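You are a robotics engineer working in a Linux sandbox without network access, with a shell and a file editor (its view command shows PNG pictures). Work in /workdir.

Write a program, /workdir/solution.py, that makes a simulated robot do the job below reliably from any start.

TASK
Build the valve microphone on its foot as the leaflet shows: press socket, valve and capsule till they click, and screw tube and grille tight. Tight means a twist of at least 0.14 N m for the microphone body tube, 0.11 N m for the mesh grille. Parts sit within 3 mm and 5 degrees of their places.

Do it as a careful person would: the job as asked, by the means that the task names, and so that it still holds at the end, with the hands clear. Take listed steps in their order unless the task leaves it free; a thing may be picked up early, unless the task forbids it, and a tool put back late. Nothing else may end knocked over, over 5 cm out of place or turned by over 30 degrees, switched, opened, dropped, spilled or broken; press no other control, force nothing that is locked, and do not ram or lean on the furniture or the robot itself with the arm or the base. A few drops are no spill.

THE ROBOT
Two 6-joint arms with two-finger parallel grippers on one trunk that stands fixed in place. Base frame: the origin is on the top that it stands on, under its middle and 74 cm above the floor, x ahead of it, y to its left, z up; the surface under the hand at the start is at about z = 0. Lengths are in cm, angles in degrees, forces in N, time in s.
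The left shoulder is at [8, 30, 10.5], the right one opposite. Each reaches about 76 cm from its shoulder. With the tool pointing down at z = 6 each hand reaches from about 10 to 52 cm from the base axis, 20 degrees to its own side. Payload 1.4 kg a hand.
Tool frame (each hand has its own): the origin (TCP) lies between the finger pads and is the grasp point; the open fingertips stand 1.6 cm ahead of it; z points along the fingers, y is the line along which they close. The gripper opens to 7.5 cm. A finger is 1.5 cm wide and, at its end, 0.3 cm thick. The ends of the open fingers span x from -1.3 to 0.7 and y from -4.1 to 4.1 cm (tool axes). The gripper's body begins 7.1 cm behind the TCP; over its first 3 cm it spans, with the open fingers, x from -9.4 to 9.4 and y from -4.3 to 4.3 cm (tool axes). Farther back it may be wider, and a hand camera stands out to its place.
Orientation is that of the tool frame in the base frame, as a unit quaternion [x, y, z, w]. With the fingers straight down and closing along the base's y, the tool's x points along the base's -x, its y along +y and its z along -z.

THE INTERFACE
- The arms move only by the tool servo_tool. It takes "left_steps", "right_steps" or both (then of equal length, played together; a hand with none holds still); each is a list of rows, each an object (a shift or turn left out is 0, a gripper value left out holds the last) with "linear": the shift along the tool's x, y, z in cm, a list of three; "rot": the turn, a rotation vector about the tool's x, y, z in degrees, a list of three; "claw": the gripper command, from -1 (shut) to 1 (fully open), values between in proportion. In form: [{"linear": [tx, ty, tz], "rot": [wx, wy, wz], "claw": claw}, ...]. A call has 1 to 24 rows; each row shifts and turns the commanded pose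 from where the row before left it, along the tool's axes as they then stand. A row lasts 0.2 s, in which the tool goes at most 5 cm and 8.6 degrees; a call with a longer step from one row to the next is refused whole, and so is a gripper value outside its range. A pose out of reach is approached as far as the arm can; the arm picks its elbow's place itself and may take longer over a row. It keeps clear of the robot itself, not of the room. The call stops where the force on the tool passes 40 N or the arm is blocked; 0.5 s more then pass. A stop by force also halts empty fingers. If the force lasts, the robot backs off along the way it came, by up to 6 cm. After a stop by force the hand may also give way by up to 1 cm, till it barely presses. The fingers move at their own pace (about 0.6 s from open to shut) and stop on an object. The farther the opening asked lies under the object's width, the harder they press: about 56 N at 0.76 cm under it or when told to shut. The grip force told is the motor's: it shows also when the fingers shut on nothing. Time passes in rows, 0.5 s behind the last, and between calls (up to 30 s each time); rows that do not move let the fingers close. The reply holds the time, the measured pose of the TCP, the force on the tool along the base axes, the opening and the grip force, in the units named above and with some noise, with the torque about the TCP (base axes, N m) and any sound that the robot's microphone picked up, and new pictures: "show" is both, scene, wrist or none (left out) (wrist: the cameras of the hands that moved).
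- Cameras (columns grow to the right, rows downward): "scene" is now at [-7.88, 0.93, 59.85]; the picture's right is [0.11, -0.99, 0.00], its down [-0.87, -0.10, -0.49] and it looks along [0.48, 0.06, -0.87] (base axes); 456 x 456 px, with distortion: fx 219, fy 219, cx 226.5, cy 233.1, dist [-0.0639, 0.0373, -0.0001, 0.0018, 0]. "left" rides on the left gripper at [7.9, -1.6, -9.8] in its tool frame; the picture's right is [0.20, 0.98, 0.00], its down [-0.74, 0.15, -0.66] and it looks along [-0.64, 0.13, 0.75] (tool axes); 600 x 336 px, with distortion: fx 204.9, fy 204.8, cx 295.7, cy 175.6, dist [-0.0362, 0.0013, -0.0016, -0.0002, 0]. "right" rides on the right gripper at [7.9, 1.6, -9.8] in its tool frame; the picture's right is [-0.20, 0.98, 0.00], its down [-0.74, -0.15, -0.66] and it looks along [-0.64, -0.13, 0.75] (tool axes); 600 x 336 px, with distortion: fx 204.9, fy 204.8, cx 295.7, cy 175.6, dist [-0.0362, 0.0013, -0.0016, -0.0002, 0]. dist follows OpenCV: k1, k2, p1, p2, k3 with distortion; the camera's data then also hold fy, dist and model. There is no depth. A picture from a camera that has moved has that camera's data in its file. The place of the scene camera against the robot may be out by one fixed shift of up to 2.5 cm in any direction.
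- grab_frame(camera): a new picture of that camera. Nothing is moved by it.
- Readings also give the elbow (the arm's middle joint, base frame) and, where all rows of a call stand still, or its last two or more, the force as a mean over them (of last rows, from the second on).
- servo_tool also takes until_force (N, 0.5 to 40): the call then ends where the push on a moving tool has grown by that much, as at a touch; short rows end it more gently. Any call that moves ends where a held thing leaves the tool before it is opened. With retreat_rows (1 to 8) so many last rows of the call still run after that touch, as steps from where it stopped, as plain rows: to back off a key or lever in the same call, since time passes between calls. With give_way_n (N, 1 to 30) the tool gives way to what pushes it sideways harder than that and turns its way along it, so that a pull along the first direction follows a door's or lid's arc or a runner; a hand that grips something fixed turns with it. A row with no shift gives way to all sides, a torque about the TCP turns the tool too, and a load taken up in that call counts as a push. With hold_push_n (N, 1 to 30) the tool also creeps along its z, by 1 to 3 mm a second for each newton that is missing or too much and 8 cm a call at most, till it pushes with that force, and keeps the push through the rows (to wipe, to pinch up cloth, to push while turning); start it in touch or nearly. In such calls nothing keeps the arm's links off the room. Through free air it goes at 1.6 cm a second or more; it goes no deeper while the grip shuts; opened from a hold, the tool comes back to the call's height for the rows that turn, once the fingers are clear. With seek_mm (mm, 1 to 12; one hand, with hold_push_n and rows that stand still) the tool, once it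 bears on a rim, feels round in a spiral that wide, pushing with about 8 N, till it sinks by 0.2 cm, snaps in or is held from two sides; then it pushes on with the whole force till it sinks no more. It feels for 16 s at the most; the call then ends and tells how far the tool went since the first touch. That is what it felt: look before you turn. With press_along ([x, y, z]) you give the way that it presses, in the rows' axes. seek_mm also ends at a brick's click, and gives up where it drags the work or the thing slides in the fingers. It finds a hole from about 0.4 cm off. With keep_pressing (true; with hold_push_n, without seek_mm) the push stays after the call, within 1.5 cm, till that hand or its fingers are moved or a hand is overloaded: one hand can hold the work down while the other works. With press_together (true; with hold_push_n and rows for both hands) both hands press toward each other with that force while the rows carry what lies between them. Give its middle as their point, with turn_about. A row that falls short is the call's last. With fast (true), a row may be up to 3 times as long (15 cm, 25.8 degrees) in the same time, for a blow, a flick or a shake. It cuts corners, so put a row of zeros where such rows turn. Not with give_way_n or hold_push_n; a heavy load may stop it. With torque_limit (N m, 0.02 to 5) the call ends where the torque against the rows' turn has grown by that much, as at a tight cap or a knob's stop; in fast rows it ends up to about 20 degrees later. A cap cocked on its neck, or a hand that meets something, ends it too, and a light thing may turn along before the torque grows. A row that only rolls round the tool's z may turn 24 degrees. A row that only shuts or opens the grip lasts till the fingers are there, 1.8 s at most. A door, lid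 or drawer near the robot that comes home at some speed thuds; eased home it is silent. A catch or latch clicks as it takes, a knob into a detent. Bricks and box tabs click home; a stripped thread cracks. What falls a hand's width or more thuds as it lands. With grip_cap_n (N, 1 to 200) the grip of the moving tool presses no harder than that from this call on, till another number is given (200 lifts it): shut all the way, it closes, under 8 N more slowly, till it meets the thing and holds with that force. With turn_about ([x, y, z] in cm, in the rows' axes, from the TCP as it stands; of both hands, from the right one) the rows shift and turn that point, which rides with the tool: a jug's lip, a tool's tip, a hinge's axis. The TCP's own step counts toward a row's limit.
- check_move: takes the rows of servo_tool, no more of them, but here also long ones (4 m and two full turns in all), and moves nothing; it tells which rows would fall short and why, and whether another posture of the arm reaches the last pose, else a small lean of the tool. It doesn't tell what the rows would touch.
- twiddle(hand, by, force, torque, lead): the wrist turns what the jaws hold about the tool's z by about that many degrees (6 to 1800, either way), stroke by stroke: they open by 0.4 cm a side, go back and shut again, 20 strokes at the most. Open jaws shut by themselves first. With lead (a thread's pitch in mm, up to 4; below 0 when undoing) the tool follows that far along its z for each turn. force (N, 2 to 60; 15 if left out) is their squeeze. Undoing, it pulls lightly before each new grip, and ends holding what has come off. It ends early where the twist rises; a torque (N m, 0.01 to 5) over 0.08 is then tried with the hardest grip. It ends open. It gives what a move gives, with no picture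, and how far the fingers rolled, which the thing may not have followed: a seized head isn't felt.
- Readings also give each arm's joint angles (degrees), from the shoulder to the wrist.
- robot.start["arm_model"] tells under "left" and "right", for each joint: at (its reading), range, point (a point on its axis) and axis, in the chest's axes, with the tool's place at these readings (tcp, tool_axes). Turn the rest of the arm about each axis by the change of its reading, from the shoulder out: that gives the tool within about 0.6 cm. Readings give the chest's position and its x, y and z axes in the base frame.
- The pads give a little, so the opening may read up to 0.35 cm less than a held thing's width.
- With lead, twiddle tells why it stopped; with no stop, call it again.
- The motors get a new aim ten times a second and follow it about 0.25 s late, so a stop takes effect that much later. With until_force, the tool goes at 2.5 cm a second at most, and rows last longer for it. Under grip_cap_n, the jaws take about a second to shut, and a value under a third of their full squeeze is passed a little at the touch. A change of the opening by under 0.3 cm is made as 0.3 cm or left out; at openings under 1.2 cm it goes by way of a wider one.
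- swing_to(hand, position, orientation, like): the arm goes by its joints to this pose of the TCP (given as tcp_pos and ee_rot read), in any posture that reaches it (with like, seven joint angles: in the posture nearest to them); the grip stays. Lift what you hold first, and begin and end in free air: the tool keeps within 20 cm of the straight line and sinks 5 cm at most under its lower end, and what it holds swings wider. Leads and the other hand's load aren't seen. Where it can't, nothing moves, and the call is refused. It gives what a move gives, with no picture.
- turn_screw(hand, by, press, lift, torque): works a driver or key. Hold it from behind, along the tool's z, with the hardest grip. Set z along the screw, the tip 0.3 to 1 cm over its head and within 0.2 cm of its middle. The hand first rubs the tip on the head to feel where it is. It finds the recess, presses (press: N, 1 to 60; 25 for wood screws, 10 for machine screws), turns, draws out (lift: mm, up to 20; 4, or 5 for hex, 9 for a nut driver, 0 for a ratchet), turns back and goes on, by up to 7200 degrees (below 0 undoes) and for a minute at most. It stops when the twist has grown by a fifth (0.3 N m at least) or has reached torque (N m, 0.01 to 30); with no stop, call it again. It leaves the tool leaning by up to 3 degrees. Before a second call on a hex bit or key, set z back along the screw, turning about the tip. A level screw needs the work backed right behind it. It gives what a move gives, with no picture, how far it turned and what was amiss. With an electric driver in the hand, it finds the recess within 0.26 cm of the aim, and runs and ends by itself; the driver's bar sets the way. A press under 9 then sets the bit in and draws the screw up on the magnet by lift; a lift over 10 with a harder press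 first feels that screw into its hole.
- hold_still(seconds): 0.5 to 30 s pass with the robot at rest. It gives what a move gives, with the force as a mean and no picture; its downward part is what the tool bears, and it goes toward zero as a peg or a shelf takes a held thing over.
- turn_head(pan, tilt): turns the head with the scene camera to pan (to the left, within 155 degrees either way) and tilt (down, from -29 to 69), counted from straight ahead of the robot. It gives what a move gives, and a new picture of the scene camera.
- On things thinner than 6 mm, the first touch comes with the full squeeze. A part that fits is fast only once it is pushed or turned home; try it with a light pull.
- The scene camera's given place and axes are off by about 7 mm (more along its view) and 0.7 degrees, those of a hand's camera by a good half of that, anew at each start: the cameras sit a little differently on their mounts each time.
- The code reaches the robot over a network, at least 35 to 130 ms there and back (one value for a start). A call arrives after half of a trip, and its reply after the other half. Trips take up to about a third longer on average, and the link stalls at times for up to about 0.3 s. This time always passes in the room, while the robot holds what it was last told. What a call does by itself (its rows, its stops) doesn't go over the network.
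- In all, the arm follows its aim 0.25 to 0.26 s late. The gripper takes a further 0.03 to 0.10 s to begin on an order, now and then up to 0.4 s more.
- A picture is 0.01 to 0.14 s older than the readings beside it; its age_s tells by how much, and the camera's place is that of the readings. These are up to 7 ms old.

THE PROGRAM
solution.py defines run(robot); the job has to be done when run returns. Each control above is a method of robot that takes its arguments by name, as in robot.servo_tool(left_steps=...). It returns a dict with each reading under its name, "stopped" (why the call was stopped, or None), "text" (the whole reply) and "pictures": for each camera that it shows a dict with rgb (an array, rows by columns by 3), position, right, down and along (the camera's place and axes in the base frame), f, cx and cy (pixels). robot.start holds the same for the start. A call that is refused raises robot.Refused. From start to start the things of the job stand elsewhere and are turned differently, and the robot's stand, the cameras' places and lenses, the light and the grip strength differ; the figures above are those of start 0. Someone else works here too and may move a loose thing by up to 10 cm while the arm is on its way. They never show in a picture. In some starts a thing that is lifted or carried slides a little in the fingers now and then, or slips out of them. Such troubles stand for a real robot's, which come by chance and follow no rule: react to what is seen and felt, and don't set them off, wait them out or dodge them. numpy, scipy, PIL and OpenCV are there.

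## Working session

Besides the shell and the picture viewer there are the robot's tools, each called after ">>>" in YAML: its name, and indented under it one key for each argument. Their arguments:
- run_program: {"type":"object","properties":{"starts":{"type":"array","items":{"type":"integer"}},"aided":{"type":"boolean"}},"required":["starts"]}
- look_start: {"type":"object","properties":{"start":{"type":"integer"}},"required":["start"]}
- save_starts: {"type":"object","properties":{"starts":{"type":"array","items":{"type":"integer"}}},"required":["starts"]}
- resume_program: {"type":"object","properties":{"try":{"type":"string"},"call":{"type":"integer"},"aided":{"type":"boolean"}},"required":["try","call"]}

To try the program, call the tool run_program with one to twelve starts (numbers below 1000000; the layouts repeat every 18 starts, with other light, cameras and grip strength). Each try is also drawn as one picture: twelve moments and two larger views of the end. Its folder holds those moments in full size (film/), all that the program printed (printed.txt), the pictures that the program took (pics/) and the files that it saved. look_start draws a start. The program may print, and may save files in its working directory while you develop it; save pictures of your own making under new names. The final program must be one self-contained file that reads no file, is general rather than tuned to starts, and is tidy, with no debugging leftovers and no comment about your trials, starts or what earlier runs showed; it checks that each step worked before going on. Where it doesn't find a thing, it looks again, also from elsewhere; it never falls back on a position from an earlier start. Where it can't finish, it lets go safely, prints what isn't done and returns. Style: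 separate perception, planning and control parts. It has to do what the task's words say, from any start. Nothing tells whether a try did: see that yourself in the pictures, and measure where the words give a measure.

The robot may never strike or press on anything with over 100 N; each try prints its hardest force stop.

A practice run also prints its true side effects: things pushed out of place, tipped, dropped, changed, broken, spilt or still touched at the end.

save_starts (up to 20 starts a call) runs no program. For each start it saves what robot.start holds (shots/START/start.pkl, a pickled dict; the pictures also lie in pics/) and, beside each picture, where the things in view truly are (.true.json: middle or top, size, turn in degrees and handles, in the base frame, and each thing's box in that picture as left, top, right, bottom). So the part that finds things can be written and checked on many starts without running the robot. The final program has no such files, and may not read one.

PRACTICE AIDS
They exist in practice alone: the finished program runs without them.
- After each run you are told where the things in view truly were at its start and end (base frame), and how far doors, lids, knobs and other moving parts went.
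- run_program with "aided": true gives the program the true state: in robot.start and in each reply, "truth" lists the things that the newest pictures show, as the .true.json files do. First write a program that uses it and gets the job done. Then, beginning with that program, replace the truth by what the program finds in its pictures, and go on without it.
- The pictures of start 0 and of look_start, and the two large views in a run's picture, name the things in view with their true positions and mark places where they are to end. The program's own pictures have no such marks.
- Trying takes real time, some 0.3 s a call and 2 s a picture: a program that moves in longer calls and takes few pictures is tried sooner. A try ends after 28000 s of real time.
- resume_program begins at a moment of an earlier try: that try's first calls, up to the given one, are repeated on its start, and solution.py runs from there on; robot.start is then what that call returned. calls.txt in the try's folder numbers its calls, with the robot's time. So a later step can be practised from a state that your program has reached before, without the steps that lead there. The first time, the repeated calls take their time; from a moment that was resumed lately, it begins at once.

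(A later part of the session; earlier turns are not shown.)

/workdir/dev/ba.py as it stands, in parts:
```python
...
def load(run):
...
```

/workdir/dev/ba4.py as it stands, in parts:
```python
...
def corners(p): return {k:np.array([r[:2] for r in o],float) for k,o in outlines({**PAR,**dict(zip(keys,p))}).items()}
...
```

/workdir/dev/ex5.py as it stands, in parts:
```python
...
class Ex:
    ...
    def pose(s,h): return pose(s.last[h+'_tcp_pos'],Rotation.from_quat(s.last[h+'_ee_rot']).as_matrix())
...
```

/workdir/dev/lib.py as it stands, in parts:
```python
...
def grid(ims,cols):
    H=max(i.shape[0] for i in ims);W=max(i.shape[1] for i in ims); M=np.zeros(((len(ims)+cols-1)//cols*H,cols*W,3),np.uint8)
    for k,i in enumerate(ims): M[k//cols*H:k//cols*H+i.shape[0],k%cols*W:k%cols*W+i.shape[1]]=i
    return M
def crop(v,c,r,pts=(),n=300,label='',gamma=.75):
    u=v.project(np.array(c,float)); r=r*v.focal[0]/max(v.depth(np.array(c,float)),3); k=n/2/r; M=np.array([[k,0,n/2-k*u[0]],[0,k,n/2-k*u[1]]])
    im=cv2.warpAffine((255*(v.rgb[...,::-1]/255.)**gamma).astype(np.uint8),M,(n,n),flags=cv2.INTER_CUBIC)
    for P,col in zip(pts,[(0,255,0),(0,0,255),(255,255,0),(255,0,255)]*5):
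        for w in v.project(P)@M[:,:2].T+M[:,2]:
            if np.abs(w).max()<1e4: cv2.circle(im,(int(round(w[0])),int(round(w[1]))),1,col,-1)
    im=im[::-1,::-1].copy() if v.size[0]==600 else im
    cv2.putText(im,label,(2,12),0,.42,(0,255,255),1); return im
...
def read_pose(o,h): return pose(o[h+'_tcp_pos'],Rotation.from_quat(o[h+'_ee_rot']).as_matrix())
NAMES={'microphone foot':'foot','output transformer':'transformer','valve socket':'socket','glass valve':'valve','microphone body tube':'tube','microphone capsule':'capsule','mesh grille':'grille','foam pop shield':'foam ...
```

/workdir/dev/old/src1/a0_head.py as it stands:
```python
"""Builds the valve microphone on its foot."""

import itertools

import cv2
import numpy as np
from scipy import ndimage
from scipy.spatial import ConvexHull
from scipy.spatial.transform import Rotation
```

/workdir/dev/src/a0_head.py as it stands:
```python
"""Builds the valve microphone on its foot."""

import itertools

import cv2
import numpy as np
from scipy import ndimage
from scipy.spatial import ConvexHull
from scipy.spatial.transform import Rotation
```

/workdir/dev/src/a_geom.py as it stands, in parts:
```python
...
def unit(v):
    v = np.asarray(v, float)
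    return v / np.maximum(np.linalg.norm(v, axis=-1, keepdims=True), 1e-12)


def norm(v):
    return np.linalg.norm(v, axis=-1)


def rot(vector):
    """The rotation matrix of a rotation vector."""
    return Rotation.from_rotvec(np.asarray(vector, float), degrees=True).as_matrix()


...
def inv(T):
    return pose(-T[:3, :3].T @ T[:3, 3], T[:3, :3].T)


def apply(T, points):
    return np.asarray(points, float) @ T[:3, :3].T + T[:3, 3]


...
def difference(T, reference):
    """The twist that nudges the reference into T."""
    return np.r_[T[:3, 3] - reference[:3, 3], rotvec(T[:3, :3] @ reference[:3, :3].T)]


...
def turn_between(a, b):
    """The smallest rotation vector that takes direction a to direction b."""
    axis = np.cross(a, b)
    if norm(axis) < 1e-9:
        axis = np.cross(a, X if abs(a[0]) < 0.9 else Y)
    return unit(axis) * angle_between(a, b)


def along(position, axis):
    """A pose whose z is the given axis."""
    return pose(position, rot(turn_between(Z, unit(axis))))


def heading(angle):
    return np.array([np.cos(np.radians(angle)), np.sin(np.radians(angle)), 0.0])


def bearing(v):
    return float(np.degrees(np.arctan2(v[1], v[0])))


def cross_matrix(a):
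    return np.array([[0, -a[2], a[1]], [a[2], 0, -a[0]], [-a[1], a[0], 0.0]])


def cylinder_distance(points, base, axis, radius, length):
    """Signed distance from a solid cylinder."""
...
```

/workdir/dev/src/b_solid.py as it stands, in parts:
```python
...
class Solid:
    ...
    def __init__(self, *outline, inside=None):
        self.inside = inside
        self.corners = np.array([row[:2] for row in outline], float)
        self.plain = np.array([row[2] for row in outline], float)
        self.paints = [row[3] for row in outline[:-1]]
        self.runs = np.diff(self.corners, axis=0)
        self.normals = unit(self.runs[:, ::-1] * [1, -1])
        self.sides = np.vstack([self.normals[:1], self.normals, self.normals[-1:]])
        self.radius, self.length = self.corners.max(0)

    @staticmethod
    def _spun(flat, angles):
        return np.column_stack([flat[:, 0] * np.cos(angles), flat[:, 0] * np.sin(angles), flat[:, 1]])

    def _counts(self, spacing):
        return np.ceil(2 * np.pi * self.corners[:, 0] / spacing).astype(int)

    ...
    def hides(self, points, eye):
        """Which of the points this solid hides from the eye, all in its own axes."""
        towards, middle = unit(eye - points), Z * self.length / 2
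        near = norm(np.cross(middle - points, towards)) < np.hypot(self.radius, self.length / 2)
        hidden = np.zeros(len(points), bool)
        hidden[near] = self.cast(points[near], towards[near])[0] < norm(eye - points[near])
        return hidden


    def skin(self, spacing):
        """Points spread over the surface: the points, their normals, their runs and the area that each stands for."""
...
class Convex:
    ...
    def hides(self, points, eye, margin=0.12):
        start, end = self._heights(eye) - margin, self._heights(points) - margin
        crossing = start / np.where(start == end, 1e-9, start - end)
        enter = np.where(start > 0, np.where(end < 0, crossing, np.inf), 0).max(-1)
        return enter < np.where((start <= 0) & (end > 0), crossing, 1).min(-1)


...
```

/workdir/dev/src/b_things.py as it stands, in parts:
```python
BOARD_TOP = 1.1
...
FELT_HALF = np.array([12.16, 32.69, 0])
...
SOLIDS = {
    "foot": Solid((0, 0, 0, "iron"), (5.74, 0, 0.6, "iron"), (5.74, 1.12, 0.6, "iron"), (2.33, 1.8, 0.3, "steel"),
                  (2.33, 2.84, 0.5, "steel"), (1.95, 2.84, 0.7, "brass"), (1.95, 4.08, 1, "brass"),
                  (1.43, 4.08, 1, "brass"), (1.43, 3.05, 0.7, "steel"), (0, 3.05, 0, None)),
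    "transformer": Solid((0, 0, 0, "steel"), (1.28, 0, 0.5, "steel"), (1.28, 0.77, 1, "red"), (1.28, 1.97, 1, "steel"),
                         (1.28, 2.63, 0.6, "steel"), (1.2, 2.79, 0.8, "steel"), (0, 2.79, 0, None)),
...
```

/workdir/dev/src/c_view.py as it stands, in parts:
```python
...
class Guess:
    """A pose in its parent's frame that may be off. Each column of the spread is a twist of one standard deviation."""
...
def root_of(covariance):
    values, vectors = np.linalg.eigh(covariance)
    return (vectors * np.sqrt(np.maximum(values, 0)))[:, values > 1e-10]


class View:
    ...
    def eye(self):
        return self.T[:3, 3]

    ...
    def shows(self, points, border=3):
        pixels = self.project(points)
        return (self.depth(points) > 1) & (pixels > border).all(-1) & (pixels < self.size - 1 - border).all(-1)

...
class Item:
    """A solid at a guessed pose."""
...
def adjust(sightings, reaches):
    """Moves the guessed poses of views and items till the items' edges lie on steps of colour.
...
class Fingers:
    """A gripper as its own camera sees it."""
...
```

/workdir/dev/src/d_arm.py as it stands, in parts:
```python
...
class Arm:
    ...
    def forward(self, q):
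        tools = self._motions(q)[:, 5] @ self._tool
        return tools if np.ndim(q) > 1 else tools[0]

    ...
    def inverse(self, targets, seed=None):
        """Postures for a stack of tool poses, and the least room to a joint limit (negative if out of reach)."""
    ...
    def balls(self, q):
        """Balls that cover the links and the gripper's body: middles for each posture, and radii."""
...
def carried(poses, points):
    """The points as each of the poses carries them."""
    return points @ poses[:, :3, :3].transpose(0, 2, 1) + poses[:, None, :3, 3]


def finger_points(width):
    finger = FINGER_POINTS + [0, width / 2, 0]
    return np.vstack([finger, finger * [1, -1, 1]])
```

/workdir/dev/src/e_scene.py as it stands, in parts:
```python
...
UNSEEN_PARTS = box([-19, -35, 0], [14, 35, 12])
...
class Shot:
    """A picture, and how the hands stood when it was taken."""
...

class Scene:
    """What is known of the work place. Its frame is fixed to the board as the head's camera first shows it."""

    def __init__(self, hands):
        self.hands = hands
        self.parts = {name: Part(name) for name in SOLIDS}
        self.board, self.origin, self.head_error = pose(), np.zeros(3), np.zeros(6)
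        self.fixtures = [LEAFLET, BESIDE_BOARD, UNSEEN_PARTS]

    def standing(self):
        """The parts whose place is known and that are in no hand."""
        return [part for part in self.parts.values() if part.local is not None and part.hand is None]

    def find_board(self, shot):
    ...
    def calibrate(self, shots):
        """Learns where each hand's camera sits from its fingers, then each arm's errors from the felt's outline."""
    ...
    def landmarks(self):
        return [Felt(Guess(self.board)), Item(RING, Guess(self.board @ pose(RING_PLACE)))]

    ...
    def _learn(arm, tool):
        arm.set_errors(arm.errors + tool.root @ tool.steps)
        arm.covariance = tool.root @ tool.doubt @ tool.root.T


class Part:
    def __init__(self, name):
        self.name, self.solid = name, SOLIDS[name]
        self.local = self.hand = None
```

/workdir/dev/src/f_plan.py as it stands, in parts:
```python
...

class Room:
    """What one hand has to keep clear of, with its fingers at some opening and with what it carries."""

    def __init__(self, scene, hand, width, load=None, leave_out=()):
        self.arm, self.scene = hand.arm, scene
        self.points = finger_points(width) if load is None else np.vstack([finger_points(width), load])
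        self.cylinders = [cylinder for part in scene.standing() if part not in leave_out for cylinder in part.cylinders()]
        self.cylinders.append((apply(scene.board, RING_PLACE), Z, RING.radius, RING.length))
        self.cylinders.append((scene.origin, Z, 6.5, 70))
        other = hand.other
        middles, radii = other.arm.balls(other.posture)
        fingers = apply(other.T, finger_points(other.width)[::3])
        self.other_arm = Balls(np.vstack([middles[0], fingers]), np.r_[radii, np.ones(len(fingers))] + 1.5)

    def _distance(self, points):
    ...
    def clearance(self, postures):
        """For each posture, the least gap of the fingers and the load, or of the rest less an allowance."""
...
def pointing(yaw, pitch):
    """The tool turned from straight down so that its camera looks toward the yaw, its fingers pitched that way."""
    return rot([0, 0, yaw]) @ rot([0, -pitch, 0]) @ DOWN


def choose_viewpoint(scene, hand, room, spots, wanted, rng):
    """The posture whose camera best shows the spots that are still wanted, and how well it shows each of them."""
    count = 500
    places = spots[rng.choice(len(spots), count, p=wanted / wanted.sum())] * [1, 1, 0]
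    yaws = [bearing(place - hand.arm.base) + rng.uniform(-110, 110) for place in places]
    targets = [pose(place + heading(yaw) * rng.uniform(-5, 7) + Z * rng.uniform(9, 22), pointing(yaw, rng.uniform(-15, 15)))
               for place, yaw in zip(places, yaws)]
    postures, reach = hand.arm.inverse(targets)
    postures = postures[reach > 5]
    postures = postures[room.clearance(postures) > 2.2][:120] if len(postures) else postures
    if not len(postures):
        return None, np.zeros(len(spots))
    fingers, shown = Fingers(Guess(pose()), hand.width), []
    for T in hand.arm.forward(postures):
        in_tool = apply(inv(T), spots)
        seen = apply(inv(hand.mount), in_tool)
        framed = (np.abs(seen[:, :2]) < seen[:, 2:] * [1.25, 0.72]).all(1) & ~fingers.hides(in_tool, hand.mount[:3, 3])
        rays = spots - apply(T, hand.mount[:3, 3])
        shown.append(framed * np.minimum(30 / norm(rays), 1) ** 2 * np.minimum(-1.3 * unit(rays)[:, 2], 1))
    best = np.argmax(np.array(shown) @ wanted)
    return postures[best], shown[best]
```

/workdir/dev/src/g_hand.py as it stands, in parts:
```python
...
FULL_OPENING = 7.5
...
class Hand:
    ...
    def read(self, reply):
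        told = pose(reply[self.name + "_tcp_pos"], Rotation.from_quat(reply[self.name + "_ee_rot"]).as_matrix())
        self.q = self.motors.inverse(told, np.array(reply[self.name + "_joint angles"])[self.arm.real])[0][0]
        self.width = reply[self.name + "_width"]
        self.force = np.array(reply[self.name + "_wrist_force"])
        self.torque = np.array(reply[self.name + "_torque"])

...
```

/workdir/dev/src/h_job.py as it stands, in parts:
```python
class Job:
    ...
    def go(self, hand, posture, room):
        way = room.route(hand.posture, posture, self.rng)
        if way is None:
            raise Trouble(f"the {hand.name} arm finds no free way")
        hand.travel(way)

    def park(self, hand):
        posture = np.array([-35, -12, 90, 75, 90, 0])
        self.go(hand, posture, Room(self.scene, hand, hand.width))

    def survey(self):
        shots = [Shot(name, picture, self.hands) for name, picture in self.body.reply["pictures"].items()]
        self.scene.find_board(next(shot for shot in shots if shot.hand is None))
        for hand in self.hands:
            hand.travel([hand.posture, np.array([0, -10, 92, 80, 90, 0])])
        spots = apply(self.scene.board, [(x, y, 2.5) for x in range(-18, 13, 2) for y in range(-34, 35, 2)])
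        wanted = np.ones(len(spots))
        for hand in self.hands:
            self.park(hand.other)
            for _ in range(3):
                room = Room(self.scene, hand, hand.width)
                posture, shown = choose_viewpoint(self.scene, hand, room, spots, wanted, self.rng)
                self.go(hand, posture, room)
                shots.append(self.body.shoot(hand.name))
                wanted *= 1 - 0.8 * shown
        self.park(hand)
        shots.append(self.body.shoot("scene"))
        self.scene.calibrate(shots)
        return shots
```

View /tmp/a.png

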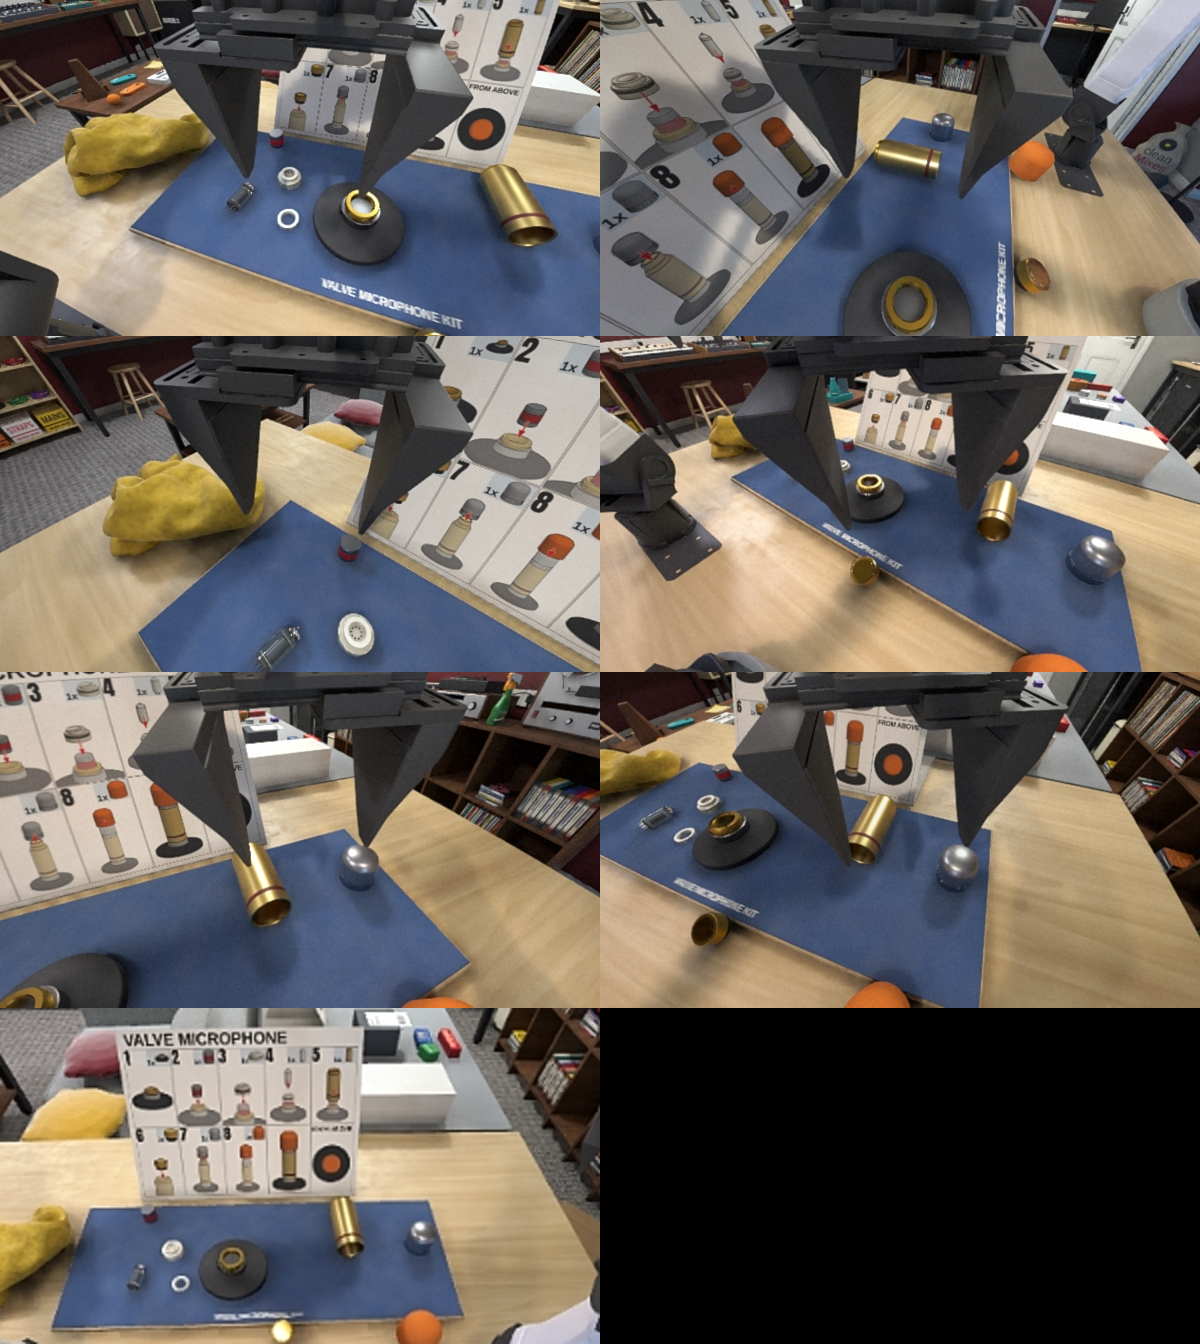

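```bash
cd /workdir/dev; python - <<'P'
s=open('src/e_scene.py').read()
s=s[:s.index('class Part:')].rstrip()+'\n'
s=s.replace('''class Scene:
    """What is known''','''class Part:
    """A part of the kit. Its pose is kept in the frame of its bearer: a hand, the foot, or else the scene."""

    def __init__(self, name):
        self.name, self.solid = name, SOLIDS[name]
        self.local = self.bearer = self.covariance = self.unrest = None

    @property
    def T(self):
        return self.bearer.T @ self.local if self.bearer else self.local

    @property
    def middle(self):
        return apply(self.T, Z * self.solid.length / 2)

    def spread(self, local, sigmas):
        """Twists of so much along and about the bearer's axes, turning about the part's middle."""
        twists = np.eye(6)
        twists[:3, 3:] = np.radians(cross_matrix(local[:3, 2] * self.solid.length / 2))
        return twists * sigmas

    def put(self, local, bearer, doubt, unrest):
        """Sets the pose, how far off it may be, and how far it may change from one look to the next."""
        self.local, self.bearer = local, bearer
        self.covariance, self.unrest = (s @ s.T for s in (self.spread(local, doubt), self.spread(local, unrest)))

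    def cylinders(self):
        T = self.T
        return [(apply(T, Z * low), T[:3, 2], radius, high - low) for radius, low, high in self.solid.bulk]


class Scene:
    """What is known''')
s=s.replace('''part.local is not None and part.hand is None]''','''part.local is not None and part.bearer not in self.hands]''')
s+='''
    def _stage(self, shot, leave_out):
        """The view of a shot and an item for each part whose place is known."""
        view, items = self.view(shot), {}
        guesses = {hand: Guess(hand.arm.forward(posture), np.diag([0.2, 0.2, 0.2, 0.6, 0.6, 0.6]))
                   for hand, (posture, _) in shot.stances.items()}
        guesses.update({shot.hand: view.guess.parent, None: None})
        for part in self.parts.values():
            if part.local is not None and part not in leave_out and part.bearer not in leave_out:
                guesses[part] = Guess(part.local, root_of(part.covariance + part.unrest), guesses[part.bearer])
                items[part] = Item(part.solid, guesses[part])
        return view, items

    def look(self, shot):
        """Corrects the arm's errors and the parts' poses by one picture. Returns the parts that it finds missing."""
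        missing = []
        while True:
            view, items = self._stage(shot, missing)
            blockers = view.blockers + list(items.values())
            support = adjust([(view, item, blockers) for item in self.landmarks() + list(items.values())], (8, 4, 2, 2))
            absent = [part for part, item in items.items() if support[item][1] > 25 and support[item][0] < 0.2]
            if not absent:
                break
            missing += absent
        if shot.hand:
            self._learn(shot.hand.arm, view.guess.parent)
        for part, item in items.items():
            part.local, part.covariance = item.guess.local, item.guess.covariance
        self.last = view, items, support
        return missing
'''
open('src/e_scene.py','w').write(s)
s=open('src/b_solid.py').read()
s=s.replace('''        self.radius, self.length = self.corners.max(0)
''','''        self.radius, self.length = self.corners.max(0)
        self.bulk = []
        for (r0, low), (r1, high) in zip(self.corners, self.corners[1:]):
            if high > low and self.bulk and 0 <= self.bulk[-1][0] - max(r0, r1) < 0.3:
                self.bulk[-1][2] = high
            elif high > low:
                self.bulk.append([max(r0, r1), low, high])
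''').replace('''        return hidden


    def skin''','''        return hidden

    def skin''')
open('src/b_solid.py','w').write(s)
P
cat > seed.py <<'P'
TRUE_NAMES={'microphone foot':'foot','output transformer':'transformer','valve socket':'socket','glass valve':'valve','microphone body tube':'tube','microphone capsule':'capsule','mesh grille':'grille','foam pop shield':'foam'}
def true_board(truth):
    b=[t for t in truth if 'board' in t['name']][0]
    return pose(np.array(b['centre'])*[1,1,0],rot([0,0,b['yaw']+90]))
def seed_from_truth(sc,shots,truth,tb,verbose=False,only=None):
    """poses of parts from the true middles, bearings by edge search"""
    M=sc.board@inv(tb); views=[]
    for s in shots:
        v=sc.view(s,0.05); adjust([(v,l,v.blockers) for l in sc.landmarks()],(4,2))
        v.guess=Guess(v.T); views.append(v)
    for t in sorted([t for t in truth if t['name'] in TRUE_NAMES],key=lambda t:-max(t['size'])):
        p=sc.parts[TRUE_NAMES[t['name']]]; c=apply(M,t['centre']); tilt=t.get('tilt',0); L=p.solid.length
        if only and p.name not in only: continue
        if p.name=='valve': L=5.2-0.6
        others=[Item(q.solid,Guess(q.T)) for q in sc.standing() if q is not p]
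        vs=[v for v in views if v.shows(c,10)]; best=[]
        for b in (range(0,360,15 if tilt>60 else 45) if tilt>3 else [0]):
            a=np.sin(np.radians(tilt))*heading(b)+np.cos(np.radians(tilt))*Z; T=along(c-a*L/2,a)
            sig=[.3,.3,.05,0,0,0] if tilt<=3 else [.3,.3,.05,1,1,8] if tilt>85 and p.name in('tube','valve') else [.3,.3,.2,6,6,6]
            it=Item(p.solid,Guess(T,p.spread(T,sig)))
            su=adjust([(v,it,v.blockers+others) for v in vs],(4,2))[it]; best.append((su[0],b,it,sig))
        best.sort(key=lambda e:-e[0]); su,b,it,sig=best[0]
        su=adjust([(v,it,v.blockers+others) for v in vs],(4,2,2))[it]
        p.put(it.guess.T,None,np.array(sig)/3,np.array(sig)/5)
        if verbose: print(f'{p.name:12s} tilt {tilt:5.1f} suit {su[0]:.2f} n {su[1]:4.0f} 2nd',[(round(float(e[0]),2),e[1]) for e in best[:4]],'off',p.middle-c,'axis',p.T[:3,2],'bear %.0f'%bearing(p.T[:3,2]))
    return views
P
cat >> lib.py <<'P'
exec(open('/workdir/dev/seed.py').read())
class Stub:
    Refused=Exception
    def __init__(s,start): s.start=start
def load_survey(d):
    log=pickle.load(open(d+'/log.pkl','rb')); j=Job(Stub(log[0][2])); H={h.name:h for h in j.hands}; shots=[]
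    for n,p,st in pickle.load(open(d+'/shots.pkl','rb')):
        s=Shot(n,p,j.hands); s.stances={H[k]:v for k,v in st.items()}; shots.append(s)
    j.scene.find_board([s for s in shots if s.hand is None][0]); j.scene.calibrate(shots)
    return j,shots,log
P
cat > t9.py <<'P'
from lib import *
print({k:np.round(s.bulk,2).tolist() for k,s in SOLIDS.items()})
t=time.time(); j,shots,log=load_survey(sys.argv[1]); print(time.time()-t)
tr={x['name']:x for l in log[::-1] for x in l[2].get('truth',[])}; print(tr['microphone capsule'])
views=seed_from_truth(j.scene,shots,list(tr.values()),true_board(tr.values()),True); print(time.time()-t)
for s in shots[3:]:
    t=time.time(); m=j.scene.look(s); v,items,sup=j.scene.last
    print([p.name for p in m],' '.join(f'{p.name[:5]} {sup[i][0]:.2f}/{sup[i][1]:.0f}' for p,i in items.items()),'%.2f'%(time.time()-t))
P
export OMP_NUM_THREADS=1; python t9.py ../runs/010_start11
```

```text
{'foot': [[5.74, 0.0, 1.8], [2.33, 1.8, 2.84], [1.95, 2.84, 4.08]], 'transformer': [[1.28, 0.0, 2.79]], 'socket': [[1.75, 0.0, 1.2], [1.3, 1.2, 1.76]], 'valve': [[1.0, 0.65, 4.87], [0.3, 4.87, 4.9]], 'tube': [[2.32, 0.0, 9.54], [1.97, 9.54, 10.28]], 'capsule': [[1.25, 0.0, 0.87], [1.62, 0.87, 2.22]], 'grille': [[2.34, 0.0, 4.45], [1.87, 4.45, 4.68], [1.44, 4.68, 4.73]], 'foam': [[2.88, 0.0, 5.08], [2.26, 5.08, 5.43], [1.47, 5.43, 5.5]]}
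0.9615378379821777
{'name': 'microphone capsule', 'centre': [16.9, -0.8, 1.5], 'size': [3.3, 3.3, 2.2], 'yaw': -174.0, 'tilt': 23, 'foot_top_z': [-0.2, 3.2]}
foot         tilt   0.0 suit 0.62 n  874 2nd [(0.62, 0)] off [ 0.02 -0.    0.02] axis [0. 0. 1.] bear 0
tube         tilt  90.0 suit 0.61 n  946 2nd [(0.61, 0), (0.36, 180), (0.25, 15), (0.22, 345)] off [0.03 0.04 0.  ] axis [ 1.    0.06 -0.  ] bear 3
foam         tilt  11.0 suit 0.77 n   89 2nd [(0.77, 180), (0.77, 225), (0.74, 135), (0.74, 270)] off [ 0.05 -0.08  0.04] axis [-0.2   0.    0.98] bear 179
valve        tilt  90.0 suit 0.43 n  241 2nd [(0.42, 345), (0.42, 0), (0.41, 165), (0.4, 180)] off [ 0.    0.07 -0.02] axis [ 0.99 -0.13 -0.  ] bear -8
grille       tilt   0.0 suit 0.51 n  319 2nd [(0.51, 0)] off [ 0.04 -0.02  0.  ] axis [0. 0. 1.] bear 0
socket       tilt   0.0 suit 0.58 n  293 2nd [(0.58, 0)] off [ 0.07  0.04 -0.02] axis [0. 0. 1.] bear 0
capsule      tilt  23.0 suit 0.55 n  260 2nd [(0.55, 180), (0.51, 135), (0.48, 225), (0.39, 270)] off [ 0.09 -0.03  0.12] axis [-0.39  0.01  0.92] bear 179
transformer  tilt   0.0 suit 0.52 n  345 2nd [(0.52, 0)] off [0.03 0.02 0.  ] axis [0. 0. 1.] bear 0
3.6913347244262695
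[] foot 0.65/205 trans 0.55/53 socke 0.65/69 valve 0.43/69 tube 0.64/131 capsu 0.57/6 grill 0.64/4 foam 0.00/0 0.14
[] foot 0.58/193 trans 0.00/0 socke 0.00/0 valve 0.00/0 tube 0.61/154 capsu 0.53/74 grill 0.57/51 foam 0.75/33 0.10
[] foot 0.00/0 trans 0.48/75 socke 0.54/94 valve 0.38/71 tube 0.00/0 capsu 0.00/0 grill 0.00/0 foam 0.00/0 0.08
[] foot 0.68/143 trans 0.52/39 socke 0.66/19 valve 0.00/0 tube 0.64/140 capsu 0.56/69 grill 0.55/61 foam 0.76/26 0.15
[] foot 0.53/76 trans 0.00/0 socke 0.00/0 valve 0.00/0 tube 0.64/169 capsu 0.00/0 grill 0.49/71 foam 0.69/23 0.11
[] foot 0.58/150 trans 0.60/35 socke 0.68/44 valve 0.40/44 tube 0.64/134 capsu 0.59/67 grill 0.53/79 foam 0.75/32 0.17
[] foot 0.66/92 trans 0.50/24 socke 0.54/32 valve 0.54/29 tube 0.72/73 capsu 0.58/29 grill 0.43/29 foam 0.79/28 0.14
```

```bash
cd /workdir/dev; cat > t10.py <<'P'
from lib import *
ims=[]; DB={}
for d in sorted(glob.glob('../runs/009_*')+glob.glob('../runs/010_*')):
    if not os.path.exists(d+'/shots.pkl'): continue
    j,shots,log=load_survey(d); tr={x['name']:x for l in log[::-1] for x in l[2].get('truth',[])}
    views=seed_from_truth(j.scene,shots,list(tr.values()),true_board(tr.values()))
    p=j.scene.parts['valve']; vs=[v for v in views if v.shows(p.middle,15) and not any(b.hides(p.middle[None],v.eye)[0] for b in v.blockers)]
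    vs.sort(key=lambda v:norm(v.eye-p.middle))
    for v in vs[:2]+vs[-1:]: ims.append(crop(v,p.middle,3.6,[apply(p.T,Z*5.6)[None]],n=200,label=d[-7:]+' %.0f'%norm(v.eye-p.middle)))
cv2.imwrite('/tmp/a.png',grid(ims,6))
P
python t10.py
```

```text
(no output)
```

View /tmp/a.png

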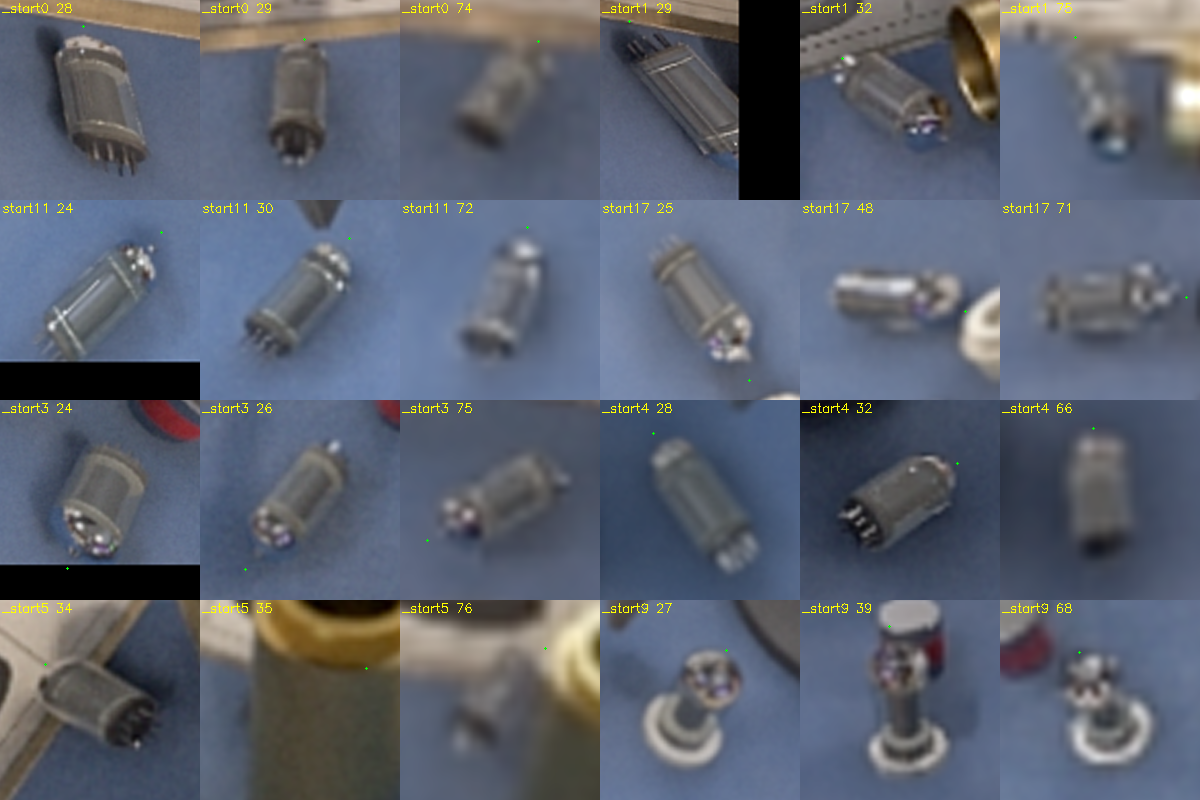

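```bash
cd /workdir/dev; python - <<'P'
s=open('src/f_plan.py').read()
a=s.index('def choose_viewpoint')
s=s[:a]+'''def choose_viewpoint(hand, room, spots, wanted, rng):
    """The posture whose camera best shows the spots that are still wanted, and how well it shows each of them."""
    postures = rng.uniform([-50, -25, 50, 20, 55, -110], [85, 30, 140, 86, 125, 110], (3000, 6))
    tools = hand.arm.forward(postures)
    seen = carried(np.linalg.inv(tools @ hand.mount), spots)
    between_fingers = (seen[..., 1] < 0.05 * seen[..., 2]) & (np.abs(seen[..., 0]) < 0.8 * seen[..., 2])
    framed = (np.abs(seen[..., :2]) < seen[..., 2:] * [1.25, 0.72]).all(-1)
    rays = spots - (tools @ hand.mount)[:, None, :3, 3]
    shown = framed * np.minimum(24 / norm(rays), 1) ** 2 * np.minimum(-1.3 * unit(rays)[..., 2], 1)
    ranked = np.argsort(-shown @ wanted)[:1000]
    ranked = ranked[room.clearance(postures[ranked]) > 2.2][:40]
    if not len(ranked):
        return None, np.zeros(len(spots))
    fingers = Fingers(Guess(pose()), hand.width)
    shown = shown[ranked] * [~fingers.hides(apply(inv(T), spots), hand.mount[:3, 3]) for T in tools[ranked]]
    best = np.argmax(shown @ wanted)
    return postures[ranked[best]], shown[best]
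'''
s=s.replace("    between_fingers = (seen[..., 1] < 0.05 * seen[..., 2]) & (np.abs(seen[..., 0]) < 0.8 * seen[..., 2])\n","")
open('src/f_plan.py','w').write(s)
s=open('src/h_job.py').read()
s=s.replace("choose_viewpoint(self.scene, hand,","choose_viewpoint(hand,")
open('src/h_job.py','w').write(s)
P
cat > src/f_plan2.py <<'P'
# ======================================================================================================
# Planning: grasps
# ======================================================================================================

# seat: height of the part's underside over the foot's when it is home; above: where it is clear of what is built;
# hold: where on its axis it is held when it stands and when it lies; width and grip: the fingers' opening and force.
Fit = collections.namedtuple("Fit", "seat above hold width grip")
FITS = {
    "transformer": Fit(3.05, 4.1, (2.15, 1.9), 2.56, 30),
    "socket": Fit(5.3, 5.9, (1.15, 0.7), 3.5, 40),
    "valve": Fit(6.4, 7.2, (3.2, 2.8), 2.0, 30),
    "tube": Fit(2.84, 11.7, (7.5, 5.8), 4.64, 40),
    "capsule": Fit(12.25, 13.2, (1.95, 1.5), 3.24, 40),
    "grille": Fit(12.38, 14.6, (2.4, 2.2), 4.66, 40),
    "foam": Fit(12.4, 17.2, (3.5, 3.0), 5.76, 8),
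}
APPROACH = 4.5

Transfer = collections.namedtuple("Transfer", "score hand grasp opening approach arrival")


def is_lying(T):
    return abs(T[2, 2]) < 0.6


def grasps(part, pitch):
    """The part's poses in the tool, all round its axis, with the fingers pitched so much from that axis."""
    lying = is_lying(part.T)
    depth = max(1.6 - 0.5 * FITS[part.name].width / 2, 0.4) if lying else 0.9
    height = FITS[part.name].hold[lying]
    R = pointing(0, pitch).T
    return pose(Z * depth - R[:, 2] * height, R) @ SPINS


SPINS = np.array([pose(rotation=rot([0, 0, angle])) for angle in range(0, 360, 10)])


def load_points(part, grasp):
    """Points round the part's bulk, in the tool's axes."""
    ring = np.array([heading(angle) for angle in range(0, 360, 45)])
    return apply(grasp, np.vstack([ring * radius + Z * height for radius, low, high in part.solid.bulk
                                   for height in np.linspace(low, high, int((high - low) / 2.5) + 2)]))


def rated(room, tools, lifts, least):
    """Rates tool poses by reach and clearance, there and lifted by each of the lifts. Gives the highest postures too."""
    scores, postures = np.where(tools[:, 2, 2] < -0.15, 1.0, -np.inf), np.zeros((len(tools), 6))
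    reach, gaps = np.full(len(tools), 20.0), np.full(len(tools), 1.0)
    for k, lift in enumerate(lifts):
        good = np.flatnonzero(scores > -np.inf)
        if not len(good):
            break
        targets = tools[good]
        targets[:, :3, 3] += lift
        postures[good], spare = room.arm.inverse(targets, postures[good] if k else None)
        reach[good] = np.minimum(reach[good], spare)
        good = good[spare > 2]
        if len(good):
            gaps[good] = np.minimum(gaps[good], room.clearance(postures[good]))
        scores = np.where((scores > -np.inf) & (reach > 2) & (gaps > least), -4 / reach.clip(1) - 0.2 / gaps.clip(0.01), -np.inf)
    return scores - (np.abs(postures[:, 5]) / 110) ** 2 * 0.3, postures


def plan_transfer(scene, part, goal, lift, hands):
    """The best way for one hand to take the part and bring it, from so much above, to the goal pose."""
    fit, found = FITS[part.name], []
    for hand, pitch in itertools.product(hands, range(-80, 81, 8)):
        opening = min(fit.width + 2.0, FULL_OPENING)
        held = grasps(part, pitch)
        picks = part.T @ np.linalg.inv(held)
        level = np.abs(picks[:, 2, 1] - part.T[2, 2] * (picks[:, :3, 1] @ part.T[:3, 2])) < (0.18 if is_lying(part.T) else 1)
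        if not (level & (picks[:, 2, 2] < -0.5)).any():
            continue
        held, picks = held[level], picks[level]
        room = Room(scene, hand, opening, leave_out=[part], other_arm=False)
        pick_scores, approaches = rated(room, picks, [0 * Z, APPROACH * Z], 0.15)
        if pick_scores.max() == -np.inf:
            continue
        room = Room(scene, hand, fit.width + 1.0, leave_out=[part], other_arm=False)
        put_scores, arrivals = rated(room, goal @ SPINS @ inv(held[0]), [0 * Z, lift * Z], 0.1)
        pick, put = pick_scores.argmax(), put_scores.argmax()
        score = pick_scores[pick] + put_scores[put] - (abs(pitch - 12) / 60) ** 2 - (pitch < 0)
        found.append(Transfer(score, hand, held[pick], opening, approaches[pick], arrivals[put]))
    return max((plan for plan in found if plan.score > -np.inf), key=lambda plan: plan.score, default=None)


def aligned(tool, held, position, axis):
    """The tool's pose, turned as little as may be, that puts the held part at the position and along the axis."""
    T = tool @ held
    return pose(position, rot(turn_between(T[:3, 2], axis)) @ T[:3, :3]) @ inv(held)
P
python - <<'P'
s=open('/workdir/dev/src/a0_head.py').read().replace('import itertools','import collections\nimport itertools'); open('/workdir/dev/src/a0_head.py','w').write(s)
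s=open('/workdir/dev/src/f_plan.py').read()
s=s.replace("load=None, leave_out=()):","load=None, leave_out=(), other_arm=True):").replace('''        other = hand.other
        middles, radii = other.arm.balls(other.posture)
        fingers = apply(other.T, finger_points(other.width)[::3])
''','''        other = hand.other
        posture = other.posture if other_arm else PARKED
        middles, radii = other.arm.balls(posture)
        fingers = apply(other.arm.forward(posture), finger_points(other.width)[::3])
''').replace('''

class Room:''','''
PARKED = np.array([-35.0, -12, 90, 75, 90, 0])


class Room:''')
open('/workdir/dev/src/f_plan.py','w').write(s)
s=open('/workdir/dev/src/h_job.py').read()
s=s.replace('''        posture = np.array([-35, -12, 90, 75, 90, 0])
        self.go(hand, posture, Room(self.scene, hand, hand.width))''','''        if np.abs(hand.posture - PARKED).max() > 3:
            self.go(hand, PARKED, Room(self.scene, hand, hand.width))''')
open('/workdir/dev/src/h_job.py','w').write(s)
P
cat > t11.py <<'P'
from lib import *
for d in sorted(glob.glob('../runs/009_*')+glob.glob('../runs/010_*')):
    if not os.path.exists(d+'/shots.pkl'): continue
    j,shots,log=load_survey(d); tr={x['name']:x for l in log[::-1] for x in l[2].get('truth',[])}
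    seed_from_truth(j.scene,shots,list(tr.values()),true_board(tr.values())); sc=j.scene; sc.fixtures.remove(UNSEEN_PARTS); foot=sc.parts['foot']; out=[]; t=time.time()
    for n,f in FITS.items():
        p=sc.parts[n]; pl=plan_transfer(sc,p,foot.T@pose(Z*f.seat),f.above+1.2-f.seat,j.hands)
        out.append(n[:4]+' '+('NONE(%.0f)'%bearing(p.T[:3,2]) if pl is None else '%s %.0f %.1f'%(pl.hand.name[0],np.degrees(np.arctan2(-pl.grasp[0,2],-pl.grasp[2,2])),pl.score)))
        p.put(pose(Z*f.seat),foot,np.zeros(6),np.zeros(6))
    print(d[-7:],' | '.join(out),'%.1fs'%(time.time()-t))
P
python t11.py
```

```text
Traceback (most recent call last):
  File "/workdir/dev/t11.py", line 7, in <module>
    p=sc.parts[n]; pl=plan_transfer(sc,p,foot.T@pose(Z*f.seat),f.above+1.2-f.seat,j.hands)
                      ~~~~~~~~~~~~~^^^^^^^^^^^^^^^^^^^^^^^^^^^^^^^^^^^^^^^^^^^^^^^^^^^^^^^
  File "/workdir/dev/src/f_plan2.py", line 69, in plan_transfer
    held = grasps(part, pitch)
  File "/workdir/dev/src/f_plan2.py", line 30, in grasps
    height = FITS[part.name].hold[lying]
             ~~~~~~~~~~~~~~~~~~~~^^^^^^^
TypeError: tuple indices must be integers or slices, not numpy.bool
```

```bash
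cd /workdir/dev; sed -i 's/return abs(T\[2, 2\]) < 0.6/return bool(abs(T[2, 2]) < 0.6)/' src/f_plan2.py; python t11.py
```

```text
_start0 tran l 8 -1.3 | sock l 8 -1.1 | valv NONE(-19) | tube l -40 -3.4 | caps l 16 -1.7 | gril l 32 -1.0 | foam l 32 -1.0 3.2s
_start1 tran l 8 -1.3 | sock l 8 -1.1 | valv NONE(25) | tube r -48 -3.1 | caps r 16 -1.4 | gril r 24 -0.9 | foam l 32 -0.9 4.5s
start11 tran l -0 -1.2 | sock l -0 -1.1 | valv l 64 -3.1 | tube NONE(3) | caps r 32 -1.9 | gril r 24 -1.1 | foam l 40 -1.2 4.7s
start17 tran l -0 -1.3 | sock l 8 -1.1 | valv l 64 -2.1 | tube l -64 -4.4 | caps l 16 -1.4 | gril l 32 -0.9 | foam l 32 -0.9 4.9s
_start3 tran l 8 -1.4 | sock l -0 -1.2 | valv l -72 -5.3 | tube NONE(9) | caps l 16 -1.4 | gril r 32 -0.9 | foam l 32 -1.1 4.5s
_start4 tran l -0 -1.1 | sock r 32 -1.5 | valv NONE(3) | tube r -56 -3.8 | caps r 32 -2.2 | gril l 32 -0.9 | foam l 56 -1.5 4.2s
_start5 tran l 8 -1.2 | sock l -0 -1.1 | valv NONE(-28) | tube l 24 -0.9 | caps l 24 -1.7 | gril r 32 -1.0 | foam r 40 -1.1 5.9s
_start9 tran l -0 -1.1 | sock l -0 -1.2 | valv l 8 -0.9 | tube NONE(97) | caps l 16 -1.3 | gril r 32 -1.0 | foam l 24 -1.0 5.6s
```

```bash
cd /workdir/dev; cat > src/f_plan2.py <<'P'
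# ======================================================================================================
# Planning: grasps
# ======================================================================================================

# seat: height of the part's underside over the foot's when it is home; above: where it is clear of what is built;
# hold: where on its axis it is held when it stands and when it lies; width and grip: the fingers' opening and force.
Fit = collections.namedtuple("Fit", "seat above hold width grip")
FITS = {
    "transformer": Fit(3.05, 4.1, (2.15, 1.9), 2.56, 30),
    "socket": Fit(5.3, 5.9, (1.15, 0.7), 3.5, 40),
    "valve": Fit(6.4, 7.2, (3.2, 2.8), 2.0, 30),
    "tube": Fit(2.84, 11.7, (7.5, 5.8), 4.64, 40),
    "capsule": Fit(12.25, 13.2, (1.95, 1.5), 3.24, 40),
    "grille": Fit(12.38, 14.6, (2.4, 2.2), 4.66, 40),
    "foam": Fit(12.4, 17.2, (3.5, 3.0), 5.76, 8),
}
APPROACH = 4.5
SPINS = np.array([pose(rotation=rot([0, 0, angle])) for angle in range(0, 360, 10)])

Transfer = collections.namedtuple("Transfer", "score hand grasp approach arrival goal")


def is_lying(T):
    return bool(abs(T[2, 2]) < 0.6)


def opening_for(part):
    return min(FITS[part.name].width + 2.0, FULL_OPENING)


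def grasp_of(part, pitch, lying):
    """The part's pose in the tool, with the fingers pitched so much from its axis."""
    fit = FITS[part.name]
    depth = max(1.6 - fit.width / 4, 0.4) if lying else 0.9
    R = pointing(0, pitch).T
    return pose(Z * depth - R[:, 2] * fit.hold[lying], R)


def load_points(part, grasp):
    """Points round the part's bulk, in the tool's axes."""
    ring = np.array([heading(angle) for angle in range(0, 360, 45)])
    return apply(grasp, np.vstack([ring * radius + Z * height for radius, low, high in part.solid.bulk
                                   for height in np.linspace(low, high, int((high - low) / 2.5) + 2)]))


def rated(room, tools, lift):
    """Rates tool poses by reach and clearance, as they are and lifted. Also gives the lifted postures."""
    good = np.flatnonzero(tools[:, 2, 2] < -0.15)
    postures, reach, gaps = np.zeros((len(tools), 6)), np.full(len(tools), 20.0), np.ones(len(tools))
    for raised in (False, True):
        if len(good):
            postures[good], spare = room.arm.inverse(pose(Z * lift * raised) @ tools[good], postures[good] if raised else None)
            reach[good] = np.minimum(reach[good], spare)
            good = good[spare > 2]
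        if len(good):
            gaps[good] = np.minimum(gaps[good], room.clearance(postures[good]))
            good = good[gaps[good] > 0.12]
    scores = np.full(len(tools), -np.inf)
    scores[good] = -4 / reach[good] - 0.15 / gaps[good] - 0.3 * (postures[good, 5] / 110) ** 2
    return scores, postures


def level_hold(tools, lying):
    """Whether each tool comes from above, its fingers side by side if the part lies."""
    return (tools[:, 2, 2] < -0.5) & (np.abs(tools[:, 2, 1]) < (0.18 if lying else 1))


def rate_putting(scene, hand, part, grasp, goal, lift):
    room = Room(scene, hand, FITS[part.name].width + 1.0, leave_out=[part], other_arm=False)
    tools = goal @ SPINS @ inv(grasp)
    scores, arrivals = rated(room, tools[level_hold(tools, True)] if is_lying(goal) else tools, lift)
    if not len(scores):
        return -np.inf, None
    pitch = np.degrees(np.arctan2(-grasp[0, 2], -grasp[2, 2]))
    awkward = 0 if is_lying(goal) else ((pitch - 12) / 70) ** 2 + (pitch < -10)
    return scores.max() - awkward, arrivals[scores.argmax()]


def plan_transfer(scene, part, goal, lift, hands):
    """The best way for one hand to take the part and bring it, from so much above, to the goal pose."""
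    found, lying = [], is_lying(part.T)
    for hand, pitch in itertools.product(hands, range(-112, 113, 8)):
        held = grasp_of(part, pitch, lying) @ SPINS
        held = held[level_hold(part.T @ np.linalg.inv(held), lying)]
        if len(held):
            room = Room(scene, hand, opening_for(part), leave_out=[part], other_arm=False)
            scores, approaches = rated(room, part.T @ np.linalg.inv(held), APPROACH)
            best = scores.argmax()
            if scores[best] > -np.inf:
                score, arrival = rate_putting(scene, hand, part, held[best], goal, lift)
                found.append(Transfer(scores[best] + score, hand, held[best], approaches[best], arrival, goal))
    return max((plan for plan in found if plan.score > -np.inf), key=lambda plan: plan.score, default=None)


def resting_places(scene, part, lying):
    """Poses for the part on the board, well clear of the other things, with how clear they are."""
    spots = apply(scene.board, [(x, y, BOARD_TOP) for x in np.arange(-8, 8.1, 2) for y in np.arange(-28, 28.1, 2.0)])
    radius, length = part.solid.radius, part.solid.length
    if lying:
        places = np.array([along(spot + Z * radius - heading(yaw) * length / 2, heading(yaw))
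                           for spot in spots for yaw in range(0, 360, 20)])
    else:
        places = np.array([pose(spot) for spot in spots])
    core = carried(places, np.linspace(0 * Z, length * Z, 5))
    cylinders = Room(scene, scene.hands[0], 0, leave_out=[part]).cylinders
    gaps = np.min([cylinder_distance(core, *cylinder).min(1) for cylinder in cylinders], axis=0) - radius
    gaps = np.minimum(gaps, (FELT_HALF[:2] - np.abs(apply(inv(scene.board), core)[..., :2])).min((1, 2)) - 0.5)
    return places[gaps > 1.5], gaps[gaps > 1.5]


def plan_relay(scene, part, goal, lift, hands):
    """A transfer that lays the part down again where it can be taken well for the goal, scored as that second take."""
    lying = part.name == "valve" or (is_lying(part.T) and part.name == "tube") or part.T[2, 2] < -0.6
    places, gaps = resting_places(scene, part, lying)
    options = []
    for hand, pitch in itertools.product(hands, (48, 56, 64) if lying else (16, 32)):
        grasp = grasp_of(part, pitch, lying)
        score, _ = rate_putting(scene, hand, part, grasp, goal, lift)
        if score > -np.inf and len(places):
            turns = [np.arctan2(-T[2, 1], -T[2, 0]) if lying else np.arctan2(*(T[:3, 3] - hand.arm.base)[1::-1]) for T in places]
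            spins = np.array([pose(rotation=rot([0, 0, np.degrees(turn)])) for turn in turns])
            room = Room(scene, hand, opening_for(part), leave_out=[part], other_arm=False)
            scores, _ = rated(room, places @ spins @ inv(grasp), APPROACH)
            options += zip(score + scores, -2 / gaps.clip(0, 5) - 0.01 * norm(places[:, :3, 3] - part.T[:3, 3]), places)
    tried = []
    for score, _, place in sorted((option for option in options if option[0] > -np.inf), key=lambda o: -o[0] - o[1]):
        if len(tried) < 12 and all(norm(difference(place, other) / [5, 5, 5, 30, 30, 30]) > 1 for other in tried):
            tried.append(place)
            plan = plan_transfer(scene, part, place, APPROACH, hands)
            if plan and plan.score > -2.2 - 0.2 * len(tried):
                return plan._replace(score=score)
    return None


def aligned(tool, held, position, axis):
    """The tool's pose, turned as little as may be, that puts the held part at the position and along the axis."""
    T = tool @ held
    return pose(position, rot(turn_between(T[:3, 2], axis)) @ T[:3, :3]) @ inv(held)
P
cat > t11.py <<'P'
from lib import *
def desc(pl,p): return ('NONE(%.0f)'%bearing(p.T[:3,2]) if pl is None else '%s %.0f %.1f'%(pl.hand.name[0],np.degrees(np.arctan2(-pl.grasp[0,2],-pl.grasp[2,2])),pl.score))
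for d in sorted(glob.glob('../runs/009_*')+glob.glob('../runs/010_*')):
    if not os.path.exists(d+'/shots.pkl'): continue
    j,shots,log=load_survey(d); tr={x['name']:x for l in log[::-1] for x in l[2].get('truth',[])}
    seed_from_truth(j.scene,shots,list(tr.values()),true_board(tr.values())); sc=j.scene; sc.fixtures.remove(UNSEEN_PARTS); foot=sc.parts['foot']; out=[]; t=time.time()
    for n,f in FITS.items():
        p=sc.parts[n]; a=(sc,p,foot.T@pose(Z*f.seat),f.above+1.2-f.seat,j.hands); pl=plan_transfer(*a)
        s=n[:4]+' '+desc(pl,p)
        if pl is None or pl.score<-2.5:
            r=plan_relay(*a); s+=' R '+desc(r,p)
            if r: p.local=r.goal; s+=' at %s %.0f > '%(p.middle[:2].round(),bearing(p.T[:3,2]))+desc(plan_transfer(*a),p)
        out.append(s)
        p.put(pose(Z*f.seat),foot,np.zeros(6),np.zeros(6))
    print(d[-7:],' | '.join(out[2:4]),'%.1fs'%(time.time()-t))
P
python t11.py
```

```text
_start0 valv NONE(-19) R l 104 -1.7 at [36. 23.] 80 > l 56 -1.7 | tube l -40 -3.1 R l -56 -1.2 at [36. -9.] 140 > r 48 -1.2 12.4s
_start1 valv NONE(25) R NONE(25) | tube r -48 -2.8 R l 96 -1.2 at [36. 17.] 80 > l 48 -1.2 14.9s
start11 valv l 64 -2.6 R l 88 -1.6 at [32. 28.] -100 > l 56 -1.6 | tube NONE(3) R r 96 -1.2 at [ 32. -10.] 140 > r 48 -1.2 13.1s
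start17 valv l 64 -1.7 | tube l -64 -3.8 R l -112 -1.3 at [33. 20.] 80 > l 56 -1.3 8.3s
_start3 valv l -72 -4.5 R l -88 -1.8 at [37. 25.] 100 > l 56 -1.8 | tube NONE(9) R l 104 -1.4 at [35. -3.] -60 > r 64 -1.4 11.3s
_start4 valv NONE(3) R r 88 -1.4 at [ 30. -19.] -80 > r 48 -1.4 | tube r -56 -3.3 R l 96 -1.2 at [31. 27.] -100 > l 48 -1.2 11.6s
_start5 valv NONE(-28) R NONE(-28) | tube l 24 -0.8 9.0s
_start9 valv r 32 -0.8 | tube NONE(97) R l -80 -1.4 at [32. -4.] 140 > r 56 -1.4 6.6s
```

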